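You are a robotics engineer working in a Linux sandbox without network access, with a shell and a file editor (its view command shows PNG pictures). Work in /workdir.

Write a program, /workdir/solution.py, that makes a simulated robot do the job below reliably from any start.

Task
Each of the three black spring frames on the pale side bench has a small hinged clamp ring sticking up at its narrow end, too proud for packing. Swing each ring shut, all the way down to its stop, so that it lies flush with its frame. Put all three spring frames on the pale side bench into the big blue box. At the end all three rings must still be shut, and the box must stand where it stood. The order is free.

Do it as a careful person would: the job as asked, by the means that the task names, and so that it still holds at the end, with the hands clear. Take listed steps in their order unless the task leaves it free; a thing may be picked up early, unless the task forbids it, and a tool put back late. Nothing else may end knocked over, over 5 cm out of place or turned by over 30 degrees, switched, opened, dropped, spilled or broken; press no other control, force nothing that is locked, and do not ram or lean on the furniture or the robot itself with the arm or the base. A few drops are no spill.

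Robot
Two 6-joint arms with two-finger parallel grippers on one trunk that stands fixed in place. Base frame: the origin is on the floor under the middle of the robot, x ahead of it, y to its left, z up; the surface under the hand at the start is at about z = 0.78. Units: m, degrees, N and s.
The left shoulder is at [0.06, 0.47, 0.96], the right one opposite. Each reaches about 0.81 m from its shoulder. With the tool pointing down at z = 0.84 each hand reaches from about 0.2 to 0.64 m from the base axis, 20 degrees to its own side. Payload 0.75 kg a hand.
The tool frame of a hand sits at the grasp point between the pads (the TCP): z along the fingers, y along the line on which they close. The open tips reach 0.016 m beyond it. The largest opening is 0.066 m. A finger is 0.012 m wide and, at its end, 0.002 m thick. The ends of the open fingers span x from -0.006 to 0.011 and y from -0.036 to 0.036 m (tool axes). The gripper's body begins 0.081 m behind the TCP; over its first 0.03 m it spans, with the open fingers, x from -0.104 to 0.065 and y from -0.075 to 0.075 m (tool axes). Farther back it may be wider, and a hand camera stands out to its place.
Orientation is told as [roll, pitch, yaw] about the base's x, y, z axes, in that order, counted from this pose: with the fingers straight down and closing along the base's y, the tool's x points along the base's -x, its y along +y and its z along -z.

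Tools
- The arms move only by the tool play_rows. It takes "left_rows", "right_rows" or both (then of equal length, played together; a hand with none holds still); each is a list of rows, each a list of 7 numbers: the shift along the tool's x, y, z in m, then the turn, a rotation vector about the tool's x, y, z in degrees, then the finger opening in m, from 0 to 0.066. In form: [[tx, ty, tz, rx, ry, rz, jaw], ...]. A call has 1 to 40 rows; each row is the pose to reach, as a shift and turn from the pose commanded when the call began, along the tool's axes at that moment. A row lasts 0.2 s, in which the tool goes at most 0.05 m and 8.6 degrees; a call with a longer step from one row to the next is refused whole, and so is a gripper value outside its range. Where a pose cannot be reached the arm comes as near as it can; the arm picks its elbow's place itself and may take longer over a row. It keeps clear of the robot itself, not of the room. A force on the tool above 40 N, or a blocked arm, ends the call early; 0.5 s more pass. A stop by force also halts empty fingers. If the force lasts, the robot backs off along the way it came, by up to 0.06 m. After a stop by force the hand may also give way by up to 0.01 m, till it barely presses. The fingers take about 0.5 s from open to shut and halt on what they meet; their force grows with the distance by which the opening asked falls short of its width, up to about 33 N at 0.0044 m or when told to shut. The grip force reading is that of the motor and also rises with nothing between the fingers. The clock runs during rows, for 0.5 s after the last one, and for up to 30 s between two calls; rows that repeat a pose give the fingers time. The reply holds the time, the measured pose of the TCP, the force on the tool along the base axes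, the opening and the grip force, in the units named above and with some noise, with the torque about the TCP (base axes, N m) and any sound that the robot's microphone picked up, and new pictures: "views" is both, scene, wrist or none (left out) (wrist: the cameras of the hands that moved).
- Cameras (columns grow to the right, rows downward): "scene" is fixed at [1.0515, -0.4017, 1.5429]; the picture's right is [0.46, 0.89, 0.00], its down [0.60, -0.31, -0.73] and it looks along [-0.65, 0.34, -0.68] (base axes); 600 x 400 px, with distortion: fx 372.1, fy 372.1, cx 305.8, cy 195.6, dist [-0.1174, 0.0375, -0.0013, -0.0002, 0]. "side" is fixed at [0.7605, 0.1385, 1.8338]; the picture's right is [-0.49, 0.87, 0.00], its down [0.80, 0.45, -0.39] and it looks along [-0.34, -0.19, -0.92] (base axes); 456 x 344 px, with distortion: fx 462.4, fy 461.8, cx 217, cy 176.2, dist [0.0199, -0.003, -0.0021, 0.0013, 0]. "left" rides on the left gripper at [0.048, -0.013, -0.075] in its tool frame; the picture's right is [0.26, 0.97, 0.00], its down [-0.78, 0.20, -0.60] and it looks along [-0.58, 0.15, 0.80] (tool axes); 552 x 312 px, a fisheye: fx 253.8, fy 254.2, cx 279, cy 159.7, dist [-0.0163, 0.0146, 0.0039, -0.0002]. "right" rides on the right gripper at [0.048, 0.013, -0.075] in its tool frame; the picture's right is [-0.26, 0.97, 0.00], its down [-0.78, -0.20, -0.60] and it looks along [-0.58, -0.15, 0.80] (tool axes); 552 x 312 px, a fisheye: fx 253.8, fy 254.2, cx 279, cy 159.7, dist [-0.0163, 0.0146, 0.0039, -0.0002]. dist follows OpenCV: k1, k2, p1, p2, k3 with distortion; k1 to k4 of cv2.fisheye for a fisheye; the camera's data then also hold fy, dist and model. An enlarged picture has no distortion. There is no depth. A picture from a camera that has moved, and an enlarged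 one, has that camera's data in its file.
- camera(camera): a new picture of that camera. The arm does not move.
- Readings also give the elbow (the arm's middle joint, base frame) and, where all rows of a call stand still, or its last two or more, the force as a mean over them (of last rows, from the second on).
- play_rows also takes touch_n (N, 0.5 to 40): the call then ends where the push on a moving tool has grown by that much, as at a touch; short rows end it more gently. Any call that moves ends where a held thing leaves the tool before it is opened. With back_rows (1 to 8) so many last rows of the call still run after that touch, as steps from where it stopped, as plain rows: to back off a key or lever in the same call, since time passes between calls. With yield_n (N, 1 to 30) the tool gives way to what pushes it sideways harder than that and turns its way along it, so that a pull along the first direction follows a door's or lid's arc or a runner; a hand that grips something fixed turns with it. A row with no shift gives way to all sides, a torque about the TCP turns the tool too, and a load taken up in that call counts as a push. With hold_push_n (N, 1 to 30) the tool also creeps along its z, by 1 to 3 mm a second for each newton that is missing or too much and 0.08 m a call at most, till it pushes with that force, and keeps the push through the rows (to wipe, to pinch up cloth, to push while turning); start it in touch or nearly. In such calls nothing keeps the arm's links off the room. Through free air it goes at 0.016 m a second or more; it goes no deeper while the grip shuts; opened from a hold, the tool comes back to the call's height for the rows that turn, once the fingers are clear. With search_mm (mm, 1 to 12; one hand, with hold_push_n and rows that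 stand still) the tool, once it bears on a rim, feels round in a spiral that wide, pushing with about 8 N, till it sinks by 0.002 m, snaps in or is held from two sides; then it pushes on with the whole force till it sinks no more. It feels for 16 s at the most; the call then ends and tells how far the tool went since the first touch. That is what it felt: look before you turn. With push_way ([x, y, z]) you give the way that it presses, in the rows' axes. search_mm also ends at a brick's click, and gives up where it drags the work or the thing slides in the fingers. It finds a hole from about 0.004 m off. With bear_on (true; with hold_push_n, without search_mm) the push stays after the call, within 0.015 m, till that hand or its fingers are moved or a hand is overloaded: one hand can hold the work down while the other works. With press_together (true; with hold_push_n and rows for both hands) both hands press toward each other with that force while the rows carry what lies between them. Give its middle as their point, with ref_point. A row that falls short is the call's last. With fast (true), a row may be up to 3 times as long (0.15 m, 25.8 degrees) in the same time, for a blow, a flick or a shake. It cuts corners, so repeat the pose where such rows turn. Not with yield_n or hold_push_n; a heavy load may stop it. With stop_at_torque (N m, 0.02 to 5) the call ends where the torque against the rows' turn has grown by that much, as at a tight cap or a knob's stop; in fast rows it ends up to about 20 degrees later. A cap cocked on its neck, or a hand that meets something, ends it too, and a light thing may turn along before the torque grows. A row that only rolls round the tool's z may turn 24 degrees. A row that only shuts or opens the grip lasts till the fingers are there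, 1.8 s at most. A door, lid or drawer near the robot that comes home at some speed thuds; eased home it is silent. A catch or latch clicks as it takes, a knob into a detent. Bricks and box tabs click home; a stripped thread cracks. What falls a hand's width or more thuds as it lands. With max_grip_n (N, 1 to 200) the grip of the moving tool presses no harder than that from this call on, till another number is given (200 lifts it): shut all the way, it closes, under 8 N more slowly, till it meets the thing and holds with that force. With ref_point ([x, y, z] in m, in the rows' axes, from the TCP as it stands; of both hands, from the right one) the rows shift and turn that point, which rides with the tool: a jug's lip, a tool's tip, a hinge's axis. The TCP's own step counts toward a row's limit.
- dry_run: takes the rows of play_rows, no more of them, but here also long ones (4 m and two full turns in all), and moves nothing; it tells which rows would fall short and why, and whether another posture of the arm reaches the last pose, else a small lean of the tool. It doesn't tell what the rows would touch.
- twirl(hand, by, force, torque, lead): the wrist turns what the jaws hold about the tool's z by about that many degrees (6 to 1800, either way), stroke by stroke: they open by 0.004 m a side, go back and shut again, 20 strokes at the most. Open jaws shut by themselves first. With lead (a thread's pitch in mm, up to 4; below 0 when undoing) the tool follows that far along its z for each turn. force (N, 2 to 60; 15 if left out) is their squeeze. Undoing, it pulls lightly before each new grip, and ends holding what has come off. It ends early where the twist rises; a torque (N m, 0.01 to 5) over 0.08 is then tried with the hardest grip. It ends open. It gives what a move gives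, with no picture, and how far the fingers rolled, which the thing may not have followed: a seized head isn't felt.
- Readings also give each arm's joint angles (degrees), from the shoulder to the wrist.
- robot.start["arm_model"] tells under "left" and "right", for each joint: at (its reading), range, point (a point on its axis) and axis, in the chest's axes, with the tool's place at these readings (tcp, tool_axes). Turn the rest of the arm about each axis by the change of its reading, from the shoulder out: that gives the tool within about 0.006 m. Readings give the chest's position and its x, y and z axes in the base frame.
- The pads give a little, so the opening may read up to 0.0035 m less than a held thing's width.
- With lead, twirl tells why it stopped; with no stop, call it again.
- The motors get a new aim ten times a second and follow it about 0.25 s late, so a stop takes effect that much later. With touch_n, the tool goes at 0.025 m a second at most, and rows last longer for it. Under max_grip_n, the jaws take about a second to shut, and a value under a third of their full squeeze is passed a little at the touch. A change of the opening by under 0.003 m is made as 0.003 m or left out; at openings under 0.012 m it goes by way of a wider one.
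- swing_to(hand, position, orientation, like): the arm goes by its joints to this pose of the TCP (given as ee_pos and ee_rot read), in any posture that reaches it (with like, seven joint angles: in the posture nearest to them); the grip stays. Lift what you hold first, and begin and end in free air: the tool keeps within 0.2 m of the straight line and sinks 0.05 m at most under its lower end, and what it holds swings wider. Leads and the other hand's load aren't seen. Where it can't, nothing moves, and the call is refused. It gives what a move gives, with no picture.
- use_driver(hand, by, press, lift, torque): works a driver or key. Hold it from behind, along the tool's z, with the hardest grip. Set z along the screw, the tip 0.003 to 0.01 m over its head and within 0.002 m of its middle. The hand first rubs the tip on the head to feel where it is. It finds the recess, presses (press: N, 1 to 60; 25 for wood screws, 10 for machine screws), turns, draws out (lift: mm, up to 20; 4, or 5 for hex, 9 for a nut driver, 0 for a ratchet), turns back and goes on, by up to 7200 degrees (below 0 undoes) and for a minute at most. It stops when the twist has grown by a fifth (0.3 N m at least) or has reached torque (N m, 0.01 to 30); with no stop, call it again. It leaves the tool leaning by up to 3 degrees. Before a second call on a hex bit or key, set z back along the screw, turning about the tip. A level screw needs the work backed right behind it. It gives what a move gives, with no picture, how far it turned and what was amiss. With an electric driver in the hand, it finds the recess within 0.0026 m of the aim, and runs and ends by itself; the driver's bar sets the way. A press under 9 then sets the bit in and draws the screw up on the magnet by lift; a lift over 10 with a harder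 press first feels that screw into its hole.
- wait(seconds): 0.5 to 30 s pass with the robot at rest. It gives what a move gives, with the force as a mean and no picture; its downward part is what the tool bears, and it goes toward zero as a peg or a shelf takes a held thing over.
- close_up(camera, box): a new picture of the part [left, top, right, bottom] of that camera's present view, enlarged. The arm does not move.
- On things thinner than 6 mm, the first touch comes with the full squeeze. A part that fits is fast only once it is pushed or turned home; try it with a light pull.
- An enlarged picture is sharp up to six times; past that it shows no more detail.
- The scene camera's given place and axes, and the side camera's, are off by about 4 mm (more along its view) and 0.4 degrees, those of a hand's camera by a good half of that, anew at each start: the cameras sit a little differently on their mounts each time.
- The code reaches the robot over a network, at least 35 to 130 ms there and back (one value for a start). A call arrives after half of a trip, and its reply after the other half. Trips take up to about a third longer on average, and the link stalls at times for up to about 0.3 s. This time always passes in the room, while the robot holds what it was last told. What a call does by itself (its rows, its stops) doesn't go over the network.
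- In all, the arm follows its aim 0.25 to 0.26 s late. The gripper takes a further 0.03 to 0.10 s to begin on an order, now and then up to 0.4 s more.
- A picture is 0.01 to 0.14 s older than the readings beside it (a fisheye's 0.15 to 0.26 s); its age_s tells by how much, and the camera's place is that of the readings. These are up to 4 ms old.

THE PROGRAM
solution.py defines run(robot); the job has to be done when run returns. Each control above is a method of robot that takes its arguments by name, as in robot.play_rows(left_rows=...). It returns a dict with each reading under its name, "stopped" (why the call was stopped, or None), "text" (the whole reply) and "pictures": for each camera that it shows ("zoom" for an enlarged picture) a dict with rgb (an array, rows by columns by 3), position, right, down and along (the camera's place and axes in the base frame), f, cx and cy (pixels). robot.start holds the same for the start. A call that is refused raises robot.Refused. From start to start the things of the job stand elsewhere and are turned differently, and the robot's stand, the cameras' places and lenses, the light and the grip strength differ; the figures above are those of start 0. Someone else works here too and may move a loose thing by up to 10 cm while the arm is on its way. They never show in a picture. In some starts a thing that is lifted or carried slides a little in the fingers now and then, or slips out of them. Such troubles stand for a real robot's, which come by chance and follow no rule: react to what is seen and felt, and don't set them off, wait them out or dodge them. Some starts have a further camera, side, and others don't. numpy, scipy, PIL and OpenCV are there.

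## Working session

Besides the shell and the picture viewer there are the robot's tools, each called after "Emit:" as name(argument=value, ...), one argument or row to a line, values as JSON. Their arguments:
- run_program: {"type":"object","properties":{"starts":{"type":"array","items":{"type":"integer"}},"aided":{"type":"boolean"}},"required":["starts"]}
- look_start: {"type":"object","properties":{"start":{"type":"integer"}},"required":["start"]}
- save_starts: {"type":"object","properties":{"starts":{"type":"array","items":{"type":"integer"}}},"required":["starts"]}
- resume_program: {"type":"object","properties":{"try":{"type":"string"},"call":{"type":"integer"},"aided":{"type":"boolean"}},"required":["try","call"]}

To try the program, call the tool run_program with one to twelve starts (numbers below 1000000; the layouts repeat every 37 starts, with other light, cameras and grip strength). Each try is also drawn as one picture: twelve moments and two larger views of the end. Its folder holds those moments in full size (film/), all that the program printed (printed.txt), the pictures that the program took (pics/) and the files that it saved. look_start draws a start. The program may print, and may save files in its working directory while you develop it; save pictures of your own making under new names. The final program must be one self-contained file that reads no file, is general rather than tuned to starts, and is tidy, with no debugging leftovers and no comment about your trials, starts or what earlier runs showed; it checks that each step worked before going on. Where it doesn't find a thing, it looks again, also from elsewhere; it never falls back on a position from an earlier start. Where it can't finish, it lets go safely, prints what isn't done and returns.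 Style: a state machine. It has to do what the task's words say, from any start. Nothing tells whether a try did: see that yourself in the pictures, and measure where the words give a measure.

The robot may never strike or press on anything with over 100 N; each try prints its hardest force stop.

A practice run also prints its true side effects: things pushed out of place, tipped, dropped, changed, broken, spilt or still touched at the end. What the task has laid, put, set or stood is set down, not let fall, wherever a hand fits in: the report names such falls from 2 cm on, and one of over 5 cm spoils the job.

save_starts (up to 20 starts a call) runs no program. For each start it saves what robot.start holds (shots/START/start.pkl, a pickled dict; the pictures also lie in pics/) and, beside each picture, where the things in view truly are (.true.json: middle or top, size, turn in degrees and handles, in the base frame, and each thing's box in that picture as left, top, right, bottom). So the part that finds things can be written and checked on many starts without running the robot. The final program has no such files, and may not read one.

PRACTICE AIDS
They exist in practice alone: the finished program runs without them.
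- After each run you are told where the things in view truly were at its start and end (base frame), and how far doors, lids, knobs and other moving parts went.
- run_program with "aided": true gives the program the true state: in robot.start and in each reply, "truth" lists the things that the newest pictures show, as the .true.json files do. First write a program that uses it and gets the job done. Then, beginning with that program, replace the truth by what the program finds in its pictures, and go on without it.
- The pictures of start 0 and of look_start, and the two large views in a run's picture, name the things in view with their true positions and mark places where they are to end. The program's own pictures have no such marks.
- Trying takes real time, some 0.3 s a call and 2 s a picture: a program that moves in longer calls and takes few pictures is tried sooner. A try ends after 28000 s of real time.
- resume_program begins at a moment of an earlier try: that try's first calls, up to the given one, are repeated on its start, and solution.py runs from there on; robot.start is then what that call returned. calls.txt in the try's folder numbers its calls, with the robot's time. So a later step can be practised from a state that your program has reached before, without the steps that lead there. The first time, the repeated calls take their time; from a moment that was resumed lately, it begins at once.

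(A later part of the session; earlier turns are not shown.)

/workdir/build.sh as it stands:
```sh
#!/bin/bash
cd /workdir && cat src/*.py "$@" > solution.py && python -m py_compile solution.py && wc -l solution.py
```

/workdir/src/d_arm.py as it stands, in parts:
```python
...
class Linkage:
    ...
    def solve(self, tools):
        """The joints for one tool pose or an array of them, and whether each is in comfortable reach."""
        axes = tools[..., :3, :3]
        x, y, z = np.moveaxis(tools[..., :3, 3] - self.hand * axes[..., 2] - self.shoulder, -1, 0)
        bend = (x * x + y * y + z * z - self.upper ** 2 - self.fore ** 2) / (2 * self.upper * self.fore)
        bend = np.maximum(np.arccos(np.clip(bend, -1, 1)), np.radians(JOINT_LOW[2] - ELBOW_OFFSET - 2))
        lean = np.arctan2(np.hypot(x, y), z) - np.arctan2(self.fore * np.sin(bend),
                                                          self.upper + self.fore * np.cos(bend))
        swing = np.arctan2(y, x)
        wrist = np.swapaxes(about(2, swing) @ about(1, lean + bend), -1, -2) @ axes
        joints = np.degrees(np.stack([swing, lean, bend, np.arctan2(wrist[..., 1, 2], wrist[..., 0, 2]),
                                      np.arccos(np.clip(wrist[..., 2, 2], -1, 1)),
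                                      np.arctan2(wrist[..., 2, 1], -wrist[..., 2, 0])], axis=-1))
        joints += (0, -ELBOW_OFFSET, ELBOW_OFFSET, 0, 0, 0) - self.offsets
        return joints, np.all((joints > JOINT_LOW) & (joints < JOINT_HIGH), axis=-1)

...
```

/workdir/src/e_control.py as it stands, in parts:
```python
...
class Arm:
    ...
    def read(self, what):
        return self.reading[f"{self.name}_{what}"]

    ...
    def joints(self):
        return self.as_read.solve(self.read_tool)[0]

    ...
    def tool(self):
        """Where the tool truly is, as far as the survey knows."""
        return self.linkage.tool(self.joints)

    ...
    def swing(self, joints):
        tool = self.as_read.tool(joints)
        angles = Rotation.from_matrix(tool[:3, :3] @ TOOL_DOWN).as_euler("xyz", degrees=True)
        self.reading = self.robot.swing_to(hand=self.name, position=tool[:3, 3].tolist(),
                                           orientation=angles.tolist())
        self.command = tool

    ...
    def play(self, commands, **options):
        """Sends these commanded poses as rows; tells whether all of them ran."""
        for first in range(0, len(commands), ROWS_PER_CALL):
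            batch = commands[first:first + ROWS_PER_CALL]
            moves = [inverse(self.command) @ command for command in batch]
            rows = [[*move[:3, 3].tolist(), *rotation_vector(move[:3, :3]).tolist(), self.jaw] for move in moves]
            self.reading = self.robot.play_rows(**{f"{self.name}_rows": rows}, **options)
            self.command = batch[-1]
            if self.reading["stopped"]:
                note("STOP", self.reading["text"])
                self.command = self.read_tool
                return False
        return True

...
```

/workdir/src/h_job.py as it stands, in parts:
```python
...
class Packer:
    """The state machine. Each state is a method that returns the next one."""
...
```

```bash
cd /workdir && grep -v "^     T\|settle" runs/015_start5/log.txt | cut -c1-200 | sed -n '22,200p'; tail -32 runs/015_start5/log.txt | cut -c1-600 | grep -v "^     T"
```

```text
  way left 12 rows, clear 93.0
  box (699.8 -149.8 780.9) yaw 89.9 tilt 0.4 ring 0.0 sup 0.84 vis 0.99 | was (708.6 -154.9 780.0) yaw 89.2 tilt 0.0 ring 0.0 sup 0.00 vis 0.00 [2.1  1.15 1.73 0.58 0.71 0.52]
  way left 7 rows, clear 81.2
  box (704.3 -149.5 779.9) yaw 89.9 tilt 0.2 ring 0.0 sup 0.86 vis 0.48 | was (700.6 -149.8 780.0) yaw 89.9 tilt 0.0 ring 0.0 sup 0.00 vis 0.00 [2.88 1.17 1.14 0.37 0.35 0.54]
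  way left 20 rows, clear 54.1
  way right 13 rows, clear 51.9
  sight (367.5 -174.5 781.3) yaw -102.4 tilt 0.3 ring 84.3 sup 0.96 vis 0.93 | was (366.7 -173.2 780.0) yaw -102.5 tilt 0.0 ring 85.0 sup 0.00 vis 0.00
   surprise 0.5 [ 1.11  0.32  0.05 -3.18  0.06 -3.8   0.45  0.58  0.15  0.01 -0.   -0.01]
  way right 8 rows, clear 87.5
  sight (367.2 -174.8 780.1) yaw -102.6 tilt 0.2 ring 85.1 sup 0.95 vis 0.91 | was (367.2 -173.2 780.0) yaw -102.5 tilt 0.0 ring 84.3 sup 0.00 vis 0.00
   surprise 0.8 [ 1.11  0.31 -0.09 -3.22  0.28 -3.71  0.68  1.38  0.86  0.01  0.02 -0.01]
  way right 8 rows, clear 87.9
  sight (365.5 -173.4 780.5) yaw -102.5 tilt 0.3 ring 85.3 sup 0.94 vis 0.94 | was (366.5 -173.7 780.0) yaw -102.5 tilt 0.0 ring 85.1 sup 0.00 vis 0.00
   surprise 1.3 [ 1.02  0.27 -0.06 -3.24  0.3  -3.83  0.47  1.56  1.14 -0.02  0.01 -0.01]
  way right 9 rows, clear 96.6
  box (704.2 -154.7 779.8) yaw 89.4 tilt 0.7 ring 0.0 sup 0.91 vis 0.89 | was (701.2 -150.6 780.0) yaw 89.9 tilt 0.0 ring 0.0 sup 0.00 vis 0.00 [1.86 1.05 1.82 0.63 0.88 0.57]
  way right 7 rows, clear 87.4
  box (701.2 -150.1 779.4) yaw 89.9 tilt 0.3 ring 0.0 sup 0.87 vis 0.61 | was (701.5 -151.1 780.0) yaw 89.7 tilt 0.0 ring 0.0 sup 0.00 vis 0.00 [1.46 0.68 1.05 0.42 0.55 0.47]
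STATE choose 82.9
ring ease [[-1000.    12.]
 [-1000.    12.]
 [   12. -1000.]]
TASK right (424.9 -417.5 780.0) yaw -16.0 tilt 0.0 ring 85.0 sup 0.00 vis 0.00 tilt 0.0 None False
STATE approach 82.9
  way right 9 rows, clear 68.7
  sight (423.5 -417.0 779.8) yaw -15.9 tilt 0.3 ring 86.0 sup 0.92 vis 0.98 | was (424.9 -417.5 780.0) yaw -16.0 tilt 0.0 ring 85.0 sup 0.00 vis 0.00
   surprise 1.9 [ 1.21  0.15  0.03 -3.1   0.27 -3.64  0.44  1.69  1.57 -0.02  0.07 -0.01]
  way right 5 rows, clear 37.7
  sight (423.3 -416.8 779.5) yaw -16.1 tilt 0.3 ring 86.2 sup 0.94 vis 0.86 | was (423.6 -417.3 780.0) yaw -16.0 tilt 0.0 ring 86.0 sup 0.00 vis 0.00
   surprise 1.5 [ 1.2   0.1   0.09 -3.07  0.26 -3.64  0.53  1.7   1.46 -0.01  0.05 -0.01]
STATE shut_ring 91.0
  pressed [ 1.57 50.14 82.99] [3.0, -1.6, 28.0]
  way right 5 rows, clear 37.9
  sight (423.4 -418.3 780.2) yaw -16.1 tilt 0.3 ring -0.6 sup 0.92 vis 0.85 | was (423.1 -417.1 780.0) yaw -16.1 tilt 0.0 ring 0.0 sup 0.00 vis 0.00
   surprise 0.5 [ 1.2   0.09  0.1  -3.06  0.24 -3.63  0.56  1.74  1.51  0.    0.04 -0.01]
STATE choose 107.3
ring ease [[-1000.    12.]
 [   12. -1000.]]
TASK right (364.8 -172.3 780.0) yaw -102.5 tilt 0.0 ring 85.3 sup 0.00 vis 0.00 tilt 0.0 None False
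STATE approach 107.3
  way right 11 rows, clear 57.7
  sight (364.9 -172.5 781.4) yaw -102.4 tilt 0.3 ring 84.9 sup 0.93 vis 0.92 | was (364.8 -172.3 780.0) yaw -102.5 tilt 0.0 ring 85.3 sup 0.00 vis 0.00
   surprise 2.9 [ 1.24  0.25 -0.08 -3.08  0.27 -3.63  0.53  1.7   1.53 -0.    0.03 -0.01]
  way right 5 rows, clear 37.7
  sight (365.0 -171.7 780.9) yaw -102.3 tilt 0.3 ring 85.7 sup 0.94 vis 0.86 | was (365.3 -171.8 780.0) yaw -102.5 tilt 0.0 ring 84.9 sup 0.00 vis 0.00
   surprise 3.1 [ 1.24  0.32 -0.2  -3.1   0.35 -3.66  0.56  1.71  1.84 -0.01 -0.   -0.01]
STATE shut_ring 116.0
  pressed [-0.03 52.09 83.92] [5.7, 4.5, 20.3]
  way right 4 rows, clear 34.5
  sight (366.1 -172.0 781.1) yaw -102.2 tilt 0.3 ring -0.7 sup 0.95 vis 0.87 | was (365.5 -171.6 780.0) yaw -102.4 tilt 0.0 ring 0.0 sup 0.00 vis 0.00
   surprise 2.6 [ 1.27  0.43 -0.33 -3.12  0.38 -3.66  0.52  1.67  1.91 -0.01 -0.01 -0.01]
STATE choose 134.2
ring ease [[   12. -1000.]]
TASK left (404.6 87.1 780.0) yaw -66.8 tilt 0.0 ring 84.6 sup 0.00 vis 0.00 tilt 0.0 None False
STATE approach 134.2
  way right 16 rows, clear 51.8
  way left 19 rows, clear 55.2
  sight (404.9 87.5 780.3) yaw -66.8 tilt 0.2 ring 85.7 sup 0.94 vis 0.95 | was (404.6 87.1 780.0) yaw -66.8 tilt 0.0 ring 84.6 sup 0.00 vis 0.00
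   surprise 0.5 [ 0.15 -0.03 -0.26 -0.48  1.27 -0.55 -2.31 -2.82  0.23  0.08 -0.16 -0.  ]
  way left 5 rows, clear 37.7
  sight (404.5 87.6 780.2) yaw -66.8 tilt 0.2 ring 85.8 sup 0.94 vis 0.85 | was (404.6 87.2 780.0) yaw -66.8 tilt 0.0 ring 85.7 sup 0.00 vis 0.00
   surprise 0.6 [ 0.13  0.02 -0.37 -0.46  1.34 -0.56 -2.26 -2.94  0.36  0.06 -0.18 -0.  ]
STATE shut_ring 148.7
  pressed [-0.52 52.88 84.6 ] [11.7, -9.2, 20.3]
  way left 5 rows, clear 32.2
  sight (407.8 88.1 780.2) yaw -67.0 tilt 0.1 ring -0.7 sup 0.94 vis 0.87 | was (404.6 87.1 780.0) yaw -66.8 tilt 0.0 ring 0.0 sup 0.00 vis 0.00
   surprise 0.3 [ 0.12  0.04 -0.39 -0.45  1.35 -0.57 -2.26 -2.95  0.37  0.06 -0.18 -0.  ]
STATE choose 165.2
packing 1251 8.2 9.4 [[0 0 0 0 0 0 0 0 0 0 0]
 [0 0 3 2 0 0 1 0 0 0 0]]
TASK right (425.0 -417.9 780.0) yaw -16.0 tilt 0.0 ring -0.6 sup 0.00 vis 0.00 tilt 22.0 (691.0 -239.5 787.0) yaw -90.2 tilt 0.0 ring 0.0 sup 0.00 vis 0.00 True
STATE approach 165.2
  way left 19 rows, clear 48.7
  way right 11 rows, clear 49.7
  sight (424.4 -417.6 778.2) yaw -16.0 tilt 0.2 ring -0.7 sup 0.92 vis 0.94 | was (425.0 -417.9 780.0) yaw -16.0 tilt 0.0 ring -0.6 sup 0.00 vis 0.00
   surprise 6.5 [ 1.25  0.47 -0.38 -3.08  0.4  -3.67  0.51  1.76  1.73  0.02 -0.01 -0.01]
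  way right 7 rows, clear 12.0
  sight (425.1 -417.2 779.2) yaw -16.0 tilt 0.2 ring -1.4 sup 0.80 vis 0.77 | was (424.8 -417.7 780.0) yaw -16.0 tilt 0.0 ring -0.7 sup 0.00 vis 0.00
   surprise 2.4 [ 1.24  0.45 -0.31 -3.04  0.35 -3.67  0.39  1.83  1.48  0.05 -0.   -0.01]
STATE take 185.1
  at grasp [  0.22 -20.46  70.92]
  hold (422.3 -419.1 804.6) yaw -15.6 tilt 0.8 ring 1.4 sup 0.86 vis 0.79 [ 0.8  -0.21 -0.73  0.1  -0.29  0.07] 0.0
STATE carry 191.9
  way right 40 rows, clear 10.6
  hold (691.5 -238.8 811.6) yaw -90.1 tilt 0.5 ring 2.1 sup 0.86 vis 0.80 [ 0.71  0.36 -0.1  -0.08  0.26  0.01] 0.0
STATE set_down 206.6
STOP t: 212.6
left_ee_pos: [0.2984, 0.4712, 1.1602]
left_ee_rot: [0.1, 0.0, 0.1]
left_contact_force: [-0.6, 1.3, -1.7]
left_moment: [-0.08, -0.21, -0.05]
left_gripper_width: 0.0659
left_grasp_force: 0.1
left_joint angles: [-0.2, -19.8, 0.0, 90.8, -0.1, 109.0, -0.2]
left_elbow: [0.0149, 0.4701, 1.2619]
right_ee_pos: [0.6703, -0.2426, 0.8633]
right_ee_rot: [4.8, -20.6, -6.7]
right_contact_force: [14.8, 5.5, 0.7]
right_moment: [-0.08, 0.44, -0.05]
right_gripper_width: 0.0487
right_grasp_force: 32.9
right_joint angles: [22.1, 56.4, 0.0, 38.6, -6.1, 64.7, 29.5]
right_elbow: [0.3219, -0.363, 1.076]
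right joints allow a turn about the tool's z of: [140.0, -200.0]
chest position: [0.0001, 0.0, 0.9598]
chest axes: [[1.0, 0.0, -0.0001], [0.0, 1.0, 0.0], [0.0001, 0.0, 1.0]]
stops so far: 1, the hardest at 40 N
stopped in row 2 (right hand): the force on the tool passed its limit at 40 N (the readings are from after the stop); the commanded pose is now the measured one
STOP t: 213.7
left_ee_pos: [0.2984, 0.4711, 1.1603]
left_ee_rot: [0.1, 0.0, 0.1]
left_contact_force: [0.1, 0.2, -1.2]
left_moment: [-0.06, -0.21, -0.07]
left_gripper_width: 0.0659
left_grasp_force: 0.1
left_joint angles: [-0.2, -19.8, 0.0, 90.8, -0.1, 109.0, -0.2]
left_elbow: [0.0149, 0.4701, 1.2619]
right_ee_pos: [0.6709, -0.2421, 0.8638]
right_ee_rot: [5.0, -20.8, -6.8]
right_contact_force: [6.0, 2.2, 0.1]
right_moment: [0.05, -0.01, 0.03]
right_gripper_width: 0.0487
right_grasp_force: 33.6
right_joint angles: [22.1, 56.4, 0.0, 38.7, -6.0, 64.4, 29.6]
right_elbow: [0.3219, -0.364, 1.076]
right joints allow a turn about the tool's z of: [140.0, -200.0]
chest position: [0.0001, 0.0, 0.9598]
chest axes: [[1.0, 0.0, -0.0001], [0.0, 1.0, 0.0], [0.0001, 0.0, 1.0]]
stops so far: 2, the hardest at 40 N
stopped in row 3 (right hand): the force on the tool passed its limit at 40 N (the readings are from after the stop); the commanded pose is now the measured one
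right_moment: [-0.08, 0.44, -0.05]
right_gripper_width: 0.0487
right_grasp_force: 32.9
right_joint angles: [22.1, 56.4, 0.0, 38.6, -6.1, 64.7, 29.5]
right_elbow: [0.3219, -0.363, 1.076]
right joints allow a turn about the tool's z of: [140.0, -200.0]
chest position: [0.0001, 0.0, 0.9598]
chest axes: [[1.0, 0.0, -0.0001], [0.0, 1.0, 0.0], [0.0001, 0.0, 1.0]]
stops so far: 1, the hardest at 40 N
stopped in row 2 (right hand): the force on the tool passed its limit at 40 N (the readings are from after the stop); the commanded pose is now the measured one
STOP t: 213.7
left_ee_pos: [0.2984, 0.4711, 1.1603]
left_ee_rot: [0.1, 0.0, 0.1]
left_contact_force: [0.1, 0.2, -1.2]
left_moment: [-0.06, -0.21, -0.07]
left_gripper_width: 0.0659
left_grasp_force: 0.1
left_joint angles: [-0.2, -19.8, 0.0, 90.8, -0.1, 109.0, -0.2]
left_elbow: [0.0149, 0.4701, 1.2619]
right_ee_pos: [0.6709, -0.2421, 0.8638]
right_ee_rot: [5.0, -20.8, -6.8]
right_contact_force: [6.0, 2.2, 0.1]
right_moment: [0.05, -0.01, 0.03]
right_gripper_width: 0.0487
right_grasp_force: 33.6
right_joint angles: [22.1, 56.4, 0.0, 38.7, -6.0, 64.4, 29.6]
right_elbow: [0.3219, -0.364, 1.076]
right joints allow a turn about the tool's z of: [140.0, -200.0]
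chest position: [0.0001, 0.0, 0.9598]
chest axes: [[1.0, 0.0, -0.0001], [0.0, 1.0, 0.0], [0.0001, 0.0, 1.0]]
stops so far: 2, the hardest at 40 N
stopped in row 3 (right hand): the force on the tool passed its limit at 40 N (the readings are from after the stop); the commanded pose is now the measured one
```

View /workdir/runs/015_start5/film.png

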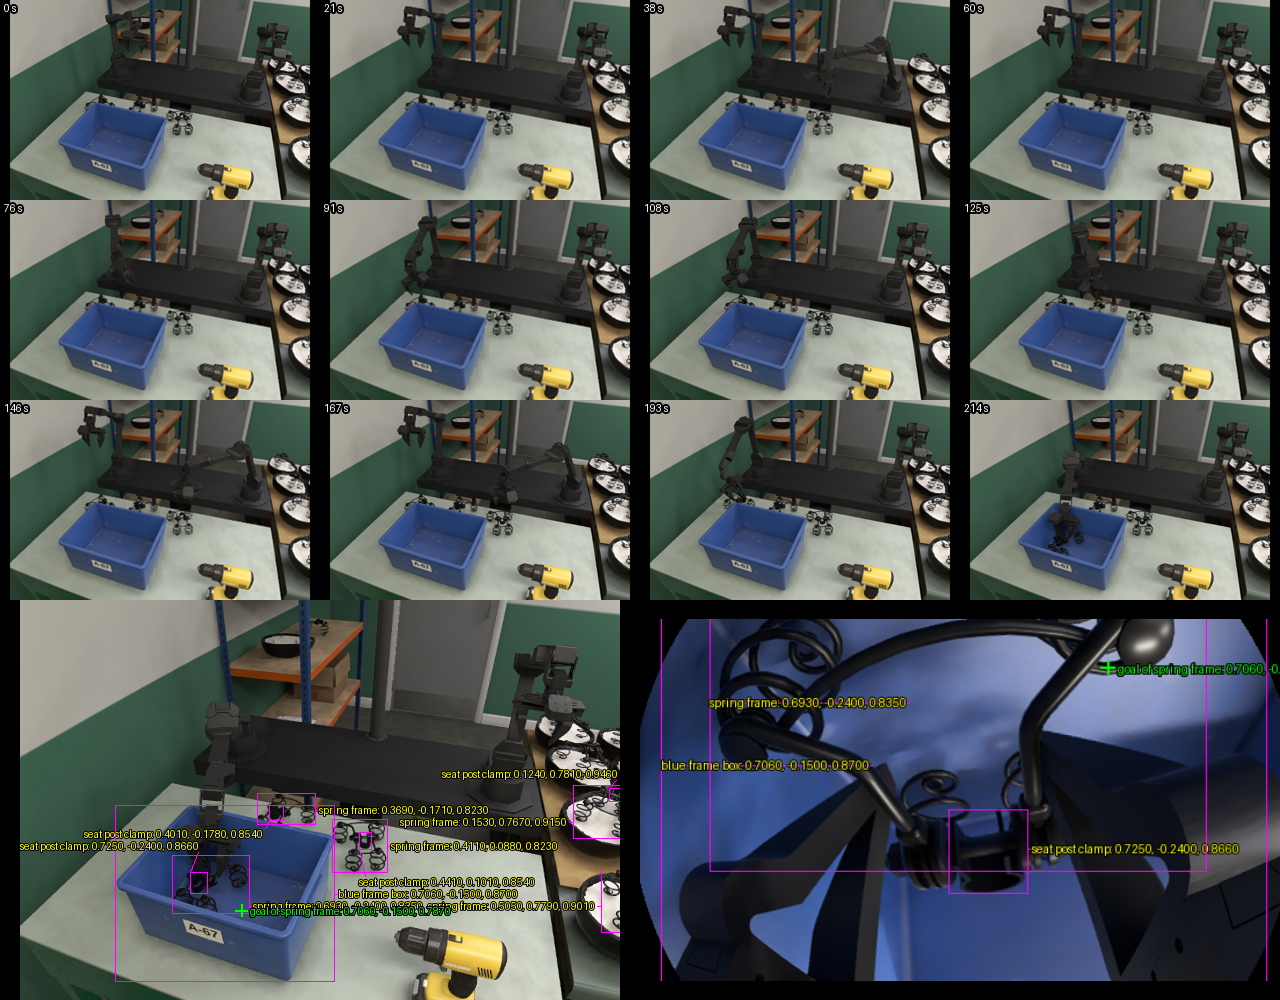

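```bash
cd /workdir && sed -i 's/note("STOP", self.reading\["text"\])/note("STOP", self.reading["t"], self.reading["stopped"], self.read("contact_force"), self.joints)/' src/e_control.py; awk '/STATE take/,0' runs/015_start5/log.txt | grep "settle\|STATE\|STOP\|     T frame \[0.[67]\|way\|hold" | cut -c1-200; tail -12 runs/015_start5/calls.txt | cut -c1-300; grep settle runs/015_start5/log.txt | head -12
```

```text
STATE take 185.1
   settle [-0.38  1.07  0.19] [ 0.2  -0.15  0.15 -0.02 -0.17 -0.14] [1 1 1 1 0 0] [3.5, -1.3, 6.4]
  hold (422.3 -419.1 804.6) yaw -15.6 tilt 0.8 ring 1.4 sup 0.86 vis 0.79 [ 0.8  -0.21 -0.73  0.1  -0.29  0.07] 0.0
STATE carry 191.9
  way right 40 rows, clear 10.6
   settle [ -3.08  -0.88 -10.79] [ 0.1   0.59  0.64 -0.25  0.1   0.13] [0 1 1 0 1 1] [-5.4, -1.9, -1.2]
   settle [ -2.08  -2.08 -10.19] [-0.16  0.48  0.76  0.2  -0.15  0.01] [0 0 0 1 1 0] [36.4, 15.2, -4.9]
   settle [ -4.08  -1.28 -11.39] [-0.06  0.36  1.13  0.3  -0.    0.03] [1 0 0 0 1 0] [-28.0, -11.3, -8.6]
  hold (691.5 -238.8 811.6) yaw -90.1 tilt 0.5 ring 2.1 sup 0.86 vis 0.80 [ 0.71  0.36 -0.1  -0.08  0.26  0.01] 0.0
     T frame [0.693, -0.24, 0.856] -91.0 0
STATE set_down 206.6
   settle [ -3.72  -0.39 -12.58] [ 0.01  1.01  0.06  0.32  0.51 -0.42] [1 0 1 0 0 1] [22.7, 10.5, -0.5]
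   settle [ -3.12  -0.69 -13.58] [ 0.04  0.78  0.8   0.02 -0.35  0.12] [1 0 1 0 0 1] [6.3, 1.2, -7.0]
   settle [-1.02 -0.49 -9.58] [ 0.02  0.68  0.37 -0.11 -0.41 -0.13] [1 0 0 0 1 0] [15.7, 5.8, -8.9]
STOP t: 212.6
STOP t: 213.7
91 202.4 s play_rows
92 203.2 s play_rows
93 204.2 s play_rows
94 205.7 s play_rows
95 206.6 s play_rows
96 206.7 s camera
97 207.9 s camera
98 209.3 s play_rows
99 210.3 s play_rows
100 211.3 s play_rows
101 212.6 s play_rows
102 213.7 s play_rows
   settle [ 0.7  -0.83  1.09] [-0.06  0.02 -0.26 -0.16  0.23  0.21] [0 1 1 1 0 1] [2.2, 1.0, 6.0]
   settle [-0.96  0.64  0.44] [ 0.15 -0.17  0.13 -0.08  0.07  0.12] [1 1 1 1 0 0] [1.4, -0.5, 7.3]
   settle [-1.15 -0.04 -0.84] [-0.14 -0.1   0.33  0.37 -0.18 -0.07] [1 1 0 1 1 1] [-15.3, -4.2, -2.9]
   settle [ 1.09  0.66 -1.43] [-0.12  0.32 -0.17  0.18 -0.13 -0.27] [1 1 1 0 0 1] [2.6, 3.5, 6.2]
   settle [-0.52 -1.07 -2.76] [-0.05 -0.03  0.64  0.   -0.71 -0.08] [0 1 1 1 0 1] [3.7, 3.7, 5.9]
   settle [ 0.38 -0.07 -0.06] [-0.06  0.17 -0.26  0.02  0.31  0.34] [0 1 0 1 1 1] [-6.5, -6.4, 0.5]
   settle [0.18 1.06 1.69] [ 0.07 -0.1  -0.18  0.04  0.06  0.07] [0 1 0 1 1 0] [-15.2, -10.5, -3.3]
   settle [0.68 0.96 0.19] [ 0.06  0.02 -0.07 -0.04 -0.23  0.07] [0 1 1 1 1 0] [3.6, 2.8, 5.1]
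   settle [ 0.03 -0.3  -0.37] [ 0.05  0.02  0.04 -0.18 -0.13  0.23] [0 1 1 1 0 0] [5.3, -4.6, 6.8]
   settle [ 0.18 -0.61  0.25] [-0.07 -0.07  0.07  0.11 -0.24  0.12] [0 1 1 1 0 0] [3.7, -2.9, 6.9]
   settle [-0.22 -0.8  -0.62] [ 0.    0.14 -0.13 -0.22  0.01 -0.2 ] [1 1 0 0 1 1] [-21.2, 18.6, -3.7]
   settle [ 1.12 -0.39  1.13] [-0.05 -0.04 -0.2   0.01  0.06 -0.36] [0 1 1 1 0 0] [4.3, -0.6, 5.9]
```

```bash
cd /workdir && cat > ex9.py <<'EOF'
import pickle
def wander(A,log,rng):
    L=A.as_read
    def goto(q,step=1.0):
        q0=L.solve(A.command)[0]; n=int(np.abs(q-q0).max()/step)+2
        ok=A.play([L.tool(x) for x in np.linspace(q0,q,n)[1:]]+[L.tool(q)]*2)
        log.append((q0,q.copy(),A.joints,np.array(A.read('joint angles')),np.array(A.read('contact_force')),np.array(A.read('moment')),ok,A.jaw))
    for e in (90,70,55,45,38,33,28,24):
        base=np.array([2,78-11.2-(e-11.2)/2,e,0,25+max(0,45-e/2-10),0.])
        goto(base,4)
        for d in ((4,0),(-1,0),(-4,0),(0,0),(0,3),(0,0),(4,3),(0,0),(-4,3),(0,0),(4,0),(4,3),(0,3),(0,0)):
            goto(base+(0,d[0],d[1],0,0,0))
def run(robot):
    P=Packer(robot); A=P.arms[1]; log=[]; rng=np.random.default_rng(0)
    for arm in P.arms: arm.swing(arm.rest)
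    wander(A,log,rng)
    pickle.dump((log,A.model),open('log.pkl','wb'))
EOF
sed -i 's/self.as_read.solve(self.read_tool)\[0\]/self.as_read.solve(self.read_tool)[0]/' src/e_control.py; sed -i 's/np.radians(JOINT_LOW\[2\] - ELBOW_OFFSET - 2)/np.radians(JOINT_LOW[2] - ELBOW_OFFSET - 4)/' src/d_arm.py; ./build.sh ex9.py
```

```text
1436 solution.py
```

Emit:
run_program(
  starts=[5],
  aided=true,
)

```text
start 5: the program ran to its end; ended at 219 s after 122 calls; force stops 9, the hardest at 40 N; side effects: none; picture: runs/016_start5/film.png
truly, at the start (base frame, m): seat post clamp middle [0.383, -0.174, 0.873], turned to 85.0 degrees (shut 0.0, open 100.0); spring frame middle [0.368, -0.171, 0.823], turned -103.0 degrees; blue frame box middle [0.706, -0.15, 0.87], turned 89.0 degrees; seat post clamp middle [0.422, 0.094, 0.873], turned to 85.0 degrees (shut 0.0, open 100.0); spring frame middle [0.408, 0.088, 0.823], turned -67.0 degrees; seat post clamp middle [0.429, -0.4, 0.873], turned to 85.0 degrees (shut 0.0, open 100.0); spring frame middle [0.425, -0.415, 0.823], turned -17.0 degrees; flange nut middle [0.181, 0.691, 0.879], turned 63.0 degrees; spring frame middle [0.153, 0.767, 0.915], turned 63.0 degrees; seat post clamp middle [0.124, 0.781, 0.946], turned to -0.0 degrees (shut 0.0, open 100.0); flange nut middle [0.23, 0.789, 0.879], turned 63.0 degrees; spring frame middle [0.505, 0.779, 0.901], turned 0.0 degrees
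truly, at the end (base frame, m): seat post clamp middle [0.383, -0.174, 0.873], turned to 85.0 degrees (shut 0.0, open 100.0); spring frame middle [0.368, -0.171, 0.823], turned -103.0 degrees; blue frame box middle [0.706, -0.15, 0.87], turned 89.0 degrees; seat post clamp middle [0.422, 0.094, 0.873], turned to 85.0 degrees (shut 0.0, open 100.0); spring frame middle [0.408, 0.088, 0.823], turned -67.0 degrees; seat post clamp middle [0.429, -0.4, 0.873], turned to 85.0 degrees (shut 0.0, open 100.0); spring frame middle [0.425, -0.415, 0.823], turned -17.0 degrees; flange nut middle [0.181, 0.691, 0.879], turned 63.0 degrees; spring frame middle [0.153, 0.767, 0.915], turned 63.0 degrees; seat post clamp middle [0.124, 0.781, 0.946], turned to -0.0 degrees (shut 0.0, open 100.0); flange nut middle [0.23, 0.789, 0.879], turned 63.0 degrees; spring frame middle [0.505, 0.779, 0.901], turned 0.0 degrees
truly, parts that move: seat post clamp turns from 0 (shut) to 100 (open) degrees: 85 at the start, 85 to 85 on the way, 85 at the end; seat post clamp turns from 0 (shut) to 100 (open) degrees: 85 at the start, 85 to 85 on the way, 85 at the end; seat post clamp turns from 0 (shut) to 100 (open) degrees: 85 at the start, 85 to 85 on the way, 85 at the end; seat post clamp turns from 0 (shut) to 100 (open) degrees: -0 at the start, -0 to -0 on the way, -0 at the end
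```

```bash
cd /workdir && ls && wc -l src/*.py && cat build.sh && cat ex9.py && cat src/0_debug.py src/a_geom.py
```

```text
__pycache__
an1.py
an2.py
an3.py
an4.py
an5.py
an6.py
an7.py
an8.py
ba.py
build.sh
bx0.py
bx1.py
cal2.pkl
cal5.pkl
calx2.pkl
calx5.pkl
cams_ba.pkl
dev.py
ex1.py
ex2.py
ex3.py
ex4.py
ex5.py
ex6.py
ex7.py
ex8.py
ex9.py
exlib.py
fit1.py
fit2.pkl
fit2.py
fit3.pkl
fit3.py
fit4.pkl
fit4.py
kf1.py
lib0.py
mont.py
pack1.py
pics
pl0.py
pl1.py
reach1.py
reach2.py
runs
shots
solution.py
src
start0
summ.py
t1.py
tile.py
truth.py
v
   10 src/0_debug.py
  162 src/a_geom.py
  273 src/b_vision.py
   85 src/c_box.py
   49 src/d_arm.py
   96 src/d_survey.py
  110 src/e_control.py
  194 src/f_room.py
  133 src/g_plan.py
  307 src/h_job.py
 1419 total
#!/bin/bash
cd /workdir && cat src/*.py "$@" > solution.py && python -m py_compile solution.py && wc -l solution.py
import pickle
def wander(A,log,rng):
    L=A.as_read
    def goto(q,step=1.0):
        q0=L.solve(A.command)[0]; n=int(np.abs(q-q0).max()/step)+2
        ok=A.play([L.tool(x) for x in np.linspace(q0,q,n)[1:]]+[L.tool(q)]*2)
        log.append((q0,q.copy(),A.joints,np.array(A.read('joint angles')),np.array(A.read('contact_force')),np.array(A.read('moment')),ok,A.jaw))
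    for e in (90,70,55,45,38,33,28,24):
        base=np.array([2,78-11.2-(e-11.2)/2,e,0,25+max(0,45-e/2-10),0.])
        goto(base,4)
        for d in ((4,0),(-1,0),(-4,0),(0,0),(0,3),(0,0),(4,3),(0,0),(-4,3),(0,0),(4,0),(4,3),(0,3),(0,0)):
            goto(base+(0,d[0],d[1],0,0,0))
def run(robot):
    P=Packer(robot); A=P.arms[1]; log=[]; rng=np.random.default_rng(0)
    for arm in P.arms: arm.swing(arm.rest)
    wander(A,log,rng)
    pickle.dump((log,A.model),open('log.pkl','wb'))
import numpy as np
np.set_printoptions(precision=2, suppress=True, linewidth=220)
def note(*a): print(*[f'{x:.1f}' if isinstance(x,float) else x for x in a],file=open('log.txt','a'))
def desc(g): return f"({g.xy[0]*1000:.1f} {g.xy[1]*1000:.1f} {g.place[2,3]*1000:.1f}) yaw {yaw_of(g.place):.1f} tilt {tilt_of(g.place):.1f} ring {g.ring:.1f} sup {g.support:.2f} vis {g.visible:.2f}"
def compare(P):
    r=P.robot.camera(camera='scene') if P.robot.start.get('truth') else {}
    for t in r.get('truth') or []:
        if t['centre'][1]<0.58:
            if t['name']=='seat post clamp': note('     T ring',t['centre'],t['now'])
            elif 'frame' in t['name']: note('     T',t['name'][-5:],t['centre'],t['yaw'],t['tilt'])
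import itertools
from dataclasses import dataclass, field
from functools import cached_property

import cv2
import numpy as np
from scipy.interpolate import PchipInterpolator
from scipy.linalg import block_diag
from scipy.ndimage import map_coordinates
from scipy.spatial import ConvexHull, cKDTree
from scipy.spatial.transform import Rotation

MM = 0.001
BENCH_Z = 0.78
TOOL_DOWN = np.diag([-1.0, 1.0, -1.0])


# ---------------------------------------------------------------- poses

def pose(position=(0, 0, 0), rotation=np.eye(3)):
    """A 4 x 4 pose, or an array of them."""
    matrix = np.zeros((*np.broadcast_shapes(np.shape(position)[:-1], rotation.shape[:-2]), 4, 4))
    matrix[..., :3, :3], matrix[..., :3, 3], matrix[..., 3, 3] = rotation, position, 1
    return matrix


def about(axis, radians):
    """The rotation about axis 0, 1 or 2 for one angle or an array of them."""
    i, j = (axis + 1) % 3, (axis + 2) % 3
    matrix = np.zeros((*np.shape(radians), 3, 3))
    matrix[..., axis, axis] = 1
    matrix[..., i, i] = matrix[..., j, j] = np.cos(radians)
    matrix[..., j, i], matrix[..., i, j] = np.sin(radians), -np.sin(radians)
    return matrix


def turn(axes, degrees):
    return Rotation.from_euler(axes, degrees, degrees=True).as_matrix()


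def upright(x, y, yaw, z=BENCH_Z):
    return pose(np.stack(np.broadcast_arrays(x, y, z), axis=-1), about(2, np.radians(yaw)))


def inverse(matrix):
    return np.linalg.inv(matrix)


def apply(matrix, points):
    """Points carried by one pose, or by each of an array of poses."""
    origin = matrix[:3, 3] if matrix.ndim == 2 else matrix[..., None, :3, 3]
    return np.asarray(points) @ np.swapaxes(matrix[..., :3, :3], -1, -2) + origin


def raised(matrix, height):
    return pose((0, 0, height)) @ matrix


def rotation_vector(rotation):
    return Rotation.from_matrix(rotation).as_rotvec(degrees=True)


def from_vector(degrees):
    return Rotation.from_rotvec(degrees, degrees=True).as_matrix()


def yaw_of(matrix):
    return np.degrees(np.arctan2(matrix[..., 1, 0] - matrix[..., 0, 1], matrix[..., 0, 0] + matrix[..., 1, 1]))


def tilt_of(matrix):
    return np.degrees(np.arccos(np.clip(matrix[..., 2, 2], -1, 1)))


def wrap(degrees):
    return (degrees + 180) % 360 - 180


def gap(a, b):
    """Distance and angle between two poses."""
    return (np.linalg.norm(a[:3, 3] - b[:3, 3]),
            np.linalg.norm(rotation_vector(a[:3, :3].T @ b[:3, :3])))


def blend(a, b, share):
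    change = rotation_vector(a[:3, :3].T @ b[:3, :3])
    return pose(a[:3, 3] + share * (b[:3, 3] - a[:3, 3]), a[:3, :3] @ from_vector(share * change))


def polyline(corners, spacing):
    corners = np.asarray(corners, float)
    return np.vstack([np.linspace(a, b, int(np.linalg.norm(b - a) / spacing) + 2)
                      for a, b in zip(corners, corners[1:])])


# ---------------------------------------------------------------- the spring frame
# Its own axes: x along the hinge, y toward the narrow end, z up from its feet.
# The shape is a union of small spheres, rows of (x, y, z, radius).

PIVOT = np.array([0.0, 14.0, 74.0]) * MM
RING_UP = 85.0
SPRINGS = np.array([[33.1, 59.3], [-33.1, 59.3], [55.1, -59.1], [-55.1, -59.1]]) * MM
SPRING_PHASES = (141, 316, 90, 267)
COIL_TURNS = (0, 0.5, 0.75, 1, 1.25, 1.5, 2, 2.5, 3, 3.25, 3.5, 3.75, 4, 4.5)
COIL_RADII = (5.9, 5.9, 8.0, 13.5, 17.7, 19.6, 21.1, 21.4, 20.9, 19.4, 15.6, 8.9, 5.9, 5.7)
COIL_HEIGHTS = (1.0, 1.0, 1.0, 2.8, 6.0, 11.0, 22.6, 34.9, 46.6, 51.8, 55.4, 57.1, 56.5, 55.6)
RAIL = np.array([[47.0, -62.0, 64.1], [23.6, -38.7, 67.7], [22.6, -13.8, 70.8],
                 [22.8, 32.5, 70.4], [25.8, 58.2, 61.6]])


def spheres(centres, radius):
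    return np.c_[centres, np.full(len(centres), radius)] * MM


def circle(radius, start=0, end=360, spacing=1.5):
    angles = np.radians(np.arange(start, end, np.degrees(spacing / radius)))
    return radius * np.c_[np.cos(angles), np.sin(angles)]


def body_shape():
    parts = []
    turns = np.linspace(0, COIL_TURNS[-1], 300)
    radii = PchipInterpolator(COIL_TURNS, COIL_RADII)(turns)
    heights = PchipInterpolator(COIL_TURNS, COIL_HEIGHTS)(turns)
    for (x, y), phase in zip(SPRINGS / MM, SPRING_PHASES):
        angles = 2 * np.pi * turns + np.radians(phase)
        parts.append(spheres(np.c_[x + radii * np.cos(angles), y + radii * np.sin(angles), heights], 2))
        for radius, z in ((8.0, 64.1), (4.0, 65.5), (4.5, 60.0)):
            cap = circle(radius) + (x, y)
            parts.append(spheres(np.c_[cap, np.full(len(cap), z)], 2))
    across = np.linspace(-1, 1, 70)
    parts.append(spheres(np.c_[47 * across, 10.9 * across ** 2 - 66, np.full(70, 59.6)], 2))
    parts.append(spheres(polyline([(-29, 64.2, 60.6), (29, 64.2, 60.6)], 1.5), 2))
    parts.append(spheres(polyline([(-38, 14, 74), (38, 14, 74)], 2), 4))
    for side in (-1, 1):
        parts.append(spheres(polyline(RAIL * (side, 1, 1), 1.5), 2.8))
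        for x in (21.5, 23.9):
            parts.append(spheres(polyline([(side * x, -5, 70.7), (side * x, 29, 70.5)], 2), 4))
        for x, radius in ((14.5, 11.8), (17.5, 11.8), (20.5, 11.8), (23.5, 11.8), (26.5, 11.8),
                          (28.5, 9.5), (31, 5.3), (33.5, 5.3), (36, 5.3), (39.2, 1.9)):
            disc = circle(radius, spacing=2) + PIVOT[1:] / MM
            parts.append(spheres(np.c_[np.full(len(disc), side * x), disc], 2))
    return np.vstack(parts)


def ring_shape():
    """The shut ring, counted from the pivot."""
    band = circle(13.9, -55, 235, 1.2) + (0, 21.6)
    lugs = polyline([(9.3, -8), (9.3, 10)], 1.5)
    outline = np.vstack([band, lugs, lugs * (-1, 1)])
    return np.vstack([spheres(np.c_[outline, np.full(len(outline), z)], 1)
                      for z in np.linspace(-9.3, 9.3, 13)])


BODY, RING = body_shape(), ring_shape()
RADII = np.r_[BODY[:, 3], RING[:, 3]]
RADIUS_GROUPS = [np.flatnonzero(RADII == radius) for radius in np.unique(RADII)]


def frame_points(ring_angle):
    return np.vstack([BODY[:, :3], RING[:, :3] @ turn("x", ring_angle).T + PIVOT])
```

```bash
cd /workdir && cat src/d_arm.py src/e_control.py
```

```text
# ---------------------------------------------------------------- the arms

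OPEN = 0.066
ELBOW_OFFSET = 11.23
JOINT_LOW = np.array([-120, -60, 23, -150, 14, -168])
JOINT_HIGH = np.array([120, 66, 165, 150, 121, 168])


class Linkage:
    """Kinematics of one arm. Joints: swing, shoulder, elbow, forearm roll, wrist bend, wrist roll.
    Each truly stands at its reading plus its offset."""

    def __init__(self, model, chest, offsets=np.zeros(6)):
        self.offsets = offsets
        shoulder, elbow, wrist = (np.array(model["point"][k]) for k in (1, 3, 5))
        self.shoulder = shoulder + chest
        self.upper = np.linalg.norm(elbow - shoulder)
        self.fore = np.linalg.norm(wrist - elbow)
        self.hand = np.linalg.norm(model["tcp"] - wrist)

    def solve(self, tools):
        """The joints for one tool pose or an array of them, and whether each is in comfortable reach."""
        axes = tools[..., :3, :3]
        x, y, z = np.moveaxis(tools[..., :3, 3] - self.hand * axes[..., 2] - self.shoulder, -1, 0)
        bend = (x * x + y * y + z * z - self.upper ** 2 - self.fore ** 2) / (2 * self.upper * self.fore)
        bend = np.maximum(np.arccos(np.clip(bend, -1, 1)), np.radians(JOINT_LOW[2] - ELBOW_OFFSET - 4))
        lean = np.arctan2(np.hypot(x, y), z) - np.arctan2(self.fore * np.sin(bend),
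                                                          self.upper + self.fore * np.cos(bend))
        swing = np.arctan2(y, x)
        wrist = np.swapaxes(about(2, swing) @ about(1, lean + bend), -1, -2) @ axes
        joints = np.degrees(np.stack([swing, lean, bend, np.arctan2(wrist[..., 1, 2], wrist[..., 0, 2]),
                                      np.arccos(np.clip(wrist[..., 2, 2], -1, 1)),
                                      np.arctan2(wrist[..., 2, 1], -wrist[..., 2, 0])], axis=-1))
        joints += (0, -ELBOW_OFFSET, ELBOW_OFFSET, 0, 0, 0) - self.offsets
        return joints, np.all((joints > JOINT_LOW) & (joints < JOINT_HIGH), axis=-1)

    def chain(self, joints):
        """Poses of forearm and wrist, both at the wrist's axis, and of the tool."""
        swing, shoulder, elbow, roll, bend, spin = np.moveaxis(np.radians(joints + self.offsets), -1, 0)
        upper = about(2, swing) @ about(1, shoulder + np.radians(ELBOW_OFFSET))
        fore = about(2, swing) @ about(1, shoulder + elbow) @ about(2, roll)
        wrist = fore @ about(1, bend)
        centre = self.shoulder + self.upper * upper[..., 2] + self.fore * fore[..., 2]
        return (pose(centre, fore), pose(centre, wrist),
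                pose(centre + self.hand * wrist[..., 2], wrist @ about(2, spin)))

    def tool(self, joints):
        return self.chain(joints)[2]


# ---------------------------------------------------------------- driving an arm

ROW_SHIFT, ROW_TURN, ROWS_PER_CALL = 0.046, 8.0, 40


def steps_between(a, b, shift, angle):
    distance, turned = gap(a, b)
    count = int(max(1, np.ceil(distance / shift), np.ceil(turned / angle)))
    return [blend(a, b, k / count) for k in range(1, count + 1)]


class Arm:
    """Drives one arm along joint paths, leading each joint by as much as friction holds it back."""

    def __init__(self, robot, name, survey):
        self.robot, self.name, self.survey, self.reading = robot, name, survey, robot.start
        self.side = 1 if name == "left" else -1
        self.index = survey.enter(ARM_ERRORS)
        self.model = robot.start["arm_model"][name], np.array(robot.start["chest position"])
        self.as_read = Linkage(*self.model)
        self.command, self.jaw = self.read_tool, OPEN
        self.mount = inverse(self.read_tool) @ View(robot.start["pictures"][name]).pose
        self.rest = self.as_read.solve(pose((0.3, self.as_read.shoulder[1], 1.16), TOOL_DOWN))[0]
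        self.way = np.ones(6, int)
        self.learnt = np.zeros((2, 6))

    def read(self, what):
        return self.reading[f"{self.name}_{what}"]

    @property
    def read_tool(self):
        return pose(self.read("ee_pos"), turn("xyz", self.read("ee_rot")) @ TOOL_DOWN)

    @property
    def joints(self):
        return self.as_read.solve(self.read_tool)[0]

    @property
    def linkage(self):
        return Linkage(*self.model, self.survey.state[self.index[:6]])

    @property
    def tool(self):
        """Where the tool truly is, as far as the survey knows."""
        return self.linkage.tool(self.joints)

    def look(self):
        return HandView(self.robot.camera(camera=self.name)["pictures"][self.name], self)

    def swing(self, joints):
        tool = self.as_read.tool(joints)
        angles = Rotation.from_matrix(tool[:3, :3] @ TOOL_DOWN).as_euler("xyz", degrees=True)
        self.reading = self.robot.swing_to(hand=self.name, position=tool[:3, 3].tolist(),
                                           orientation=angles.tolist())
        self.command = tool

    def lag(self, joints):
        """Where the joints come to rest beside their command, for the ways they last moved."""
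        tool = self.as_read.tool(joints)
        reach = np.linalg.norm(apply(tool, (0, 0, -0.1))[:2] - self.as_read.shoulder[:2])
        falling = (0.2, 0.35 + 4.2 * reach, 0.85, 0.17, 0.25, 0.18)
        rising = (-0.15, 1.4 * reach - 0.46, -0.05, -0.19, -0.2, -0.16)
        return np.where(self.way, rising, falling) + self.learnt[self.way, range(6)]

    def play(self, commands, **options):
        """Sends these commanded poses as rows; tells whether all of them ran."""
        for first in range(0, len(commands), ROWS_PER_CALL):
            batch = commands[first:first + ROWS_PER_CALL]
            moves = [inverse(self.command) @ command for command in batch]
            rows = [[*move[:3, 3].tolist(), *rotation_vector(move[:3, :3]).tolist(), self.jaw] for move in moves]
            self.reading = self.robot.play_rows(**{f"{self.name}_rows": rows}, **options)
            self.command = batch[-1]
            if self.reading["stopped"]:
                note("STOP", self.reading["t"], self.reading["stopped"], self.read("contact_force"), self.joints)
                self.command = self.read_tool
                return False
        return True

    def follow(self, path, hold=0, **options):
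        """One row for each set of joints in the path."""
        commands, turning_point = [self.command], self.joints
        for joints in path:
            moved = np.abs(joints - turning_point) > 0.1
            self.way = np.where(moved, joints > turning_point, self.way)
            turning_point = np.where(moved, joints, turning_point)
            commands += steps_between(commands[-1], self.as_read.tool(joints - self.lag(joints)), ROW_SHIFT, ROW_TURN)
        return self.play(commands[1:] + commands[-1:] * hold, **options)

    def miss(self, joints):
        return gap(self.read_tool, self.as_read.tool(joints))[0]

    def settle(self, joints, tolerance=1.5 * MM, tries=3):
        """Works off what is left of the way to these joints, in free air."""
        for _ in range(tries):
            self.learnt[self.way, range(6)] += np.clip(self.joints - joints, -1, 1) * 0.8
            note("   settle", (self.read_tool - self.as_read.tool(joints))[:3, 3] / MM, self.joints - joints, self.way, self.read("contact_force"))
            if self.miss(joints) < tolerance or not self.follow([joints], hold=1):
                return

    def grip(self, jaw, **options):
        self.jaw = jaw
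        return self.play([self.command], **options)

    def line(self, tools, step):
        """The joint path along straight lines from here through these tool poses."""
        corners = [self.tool, *tools]
        poses = [tool for a, b in zip(corners, corners[1:]) for tool in steps_between(a, b, step, 5)]
        return self.linkage.solve(np.array(poses))[0]
```

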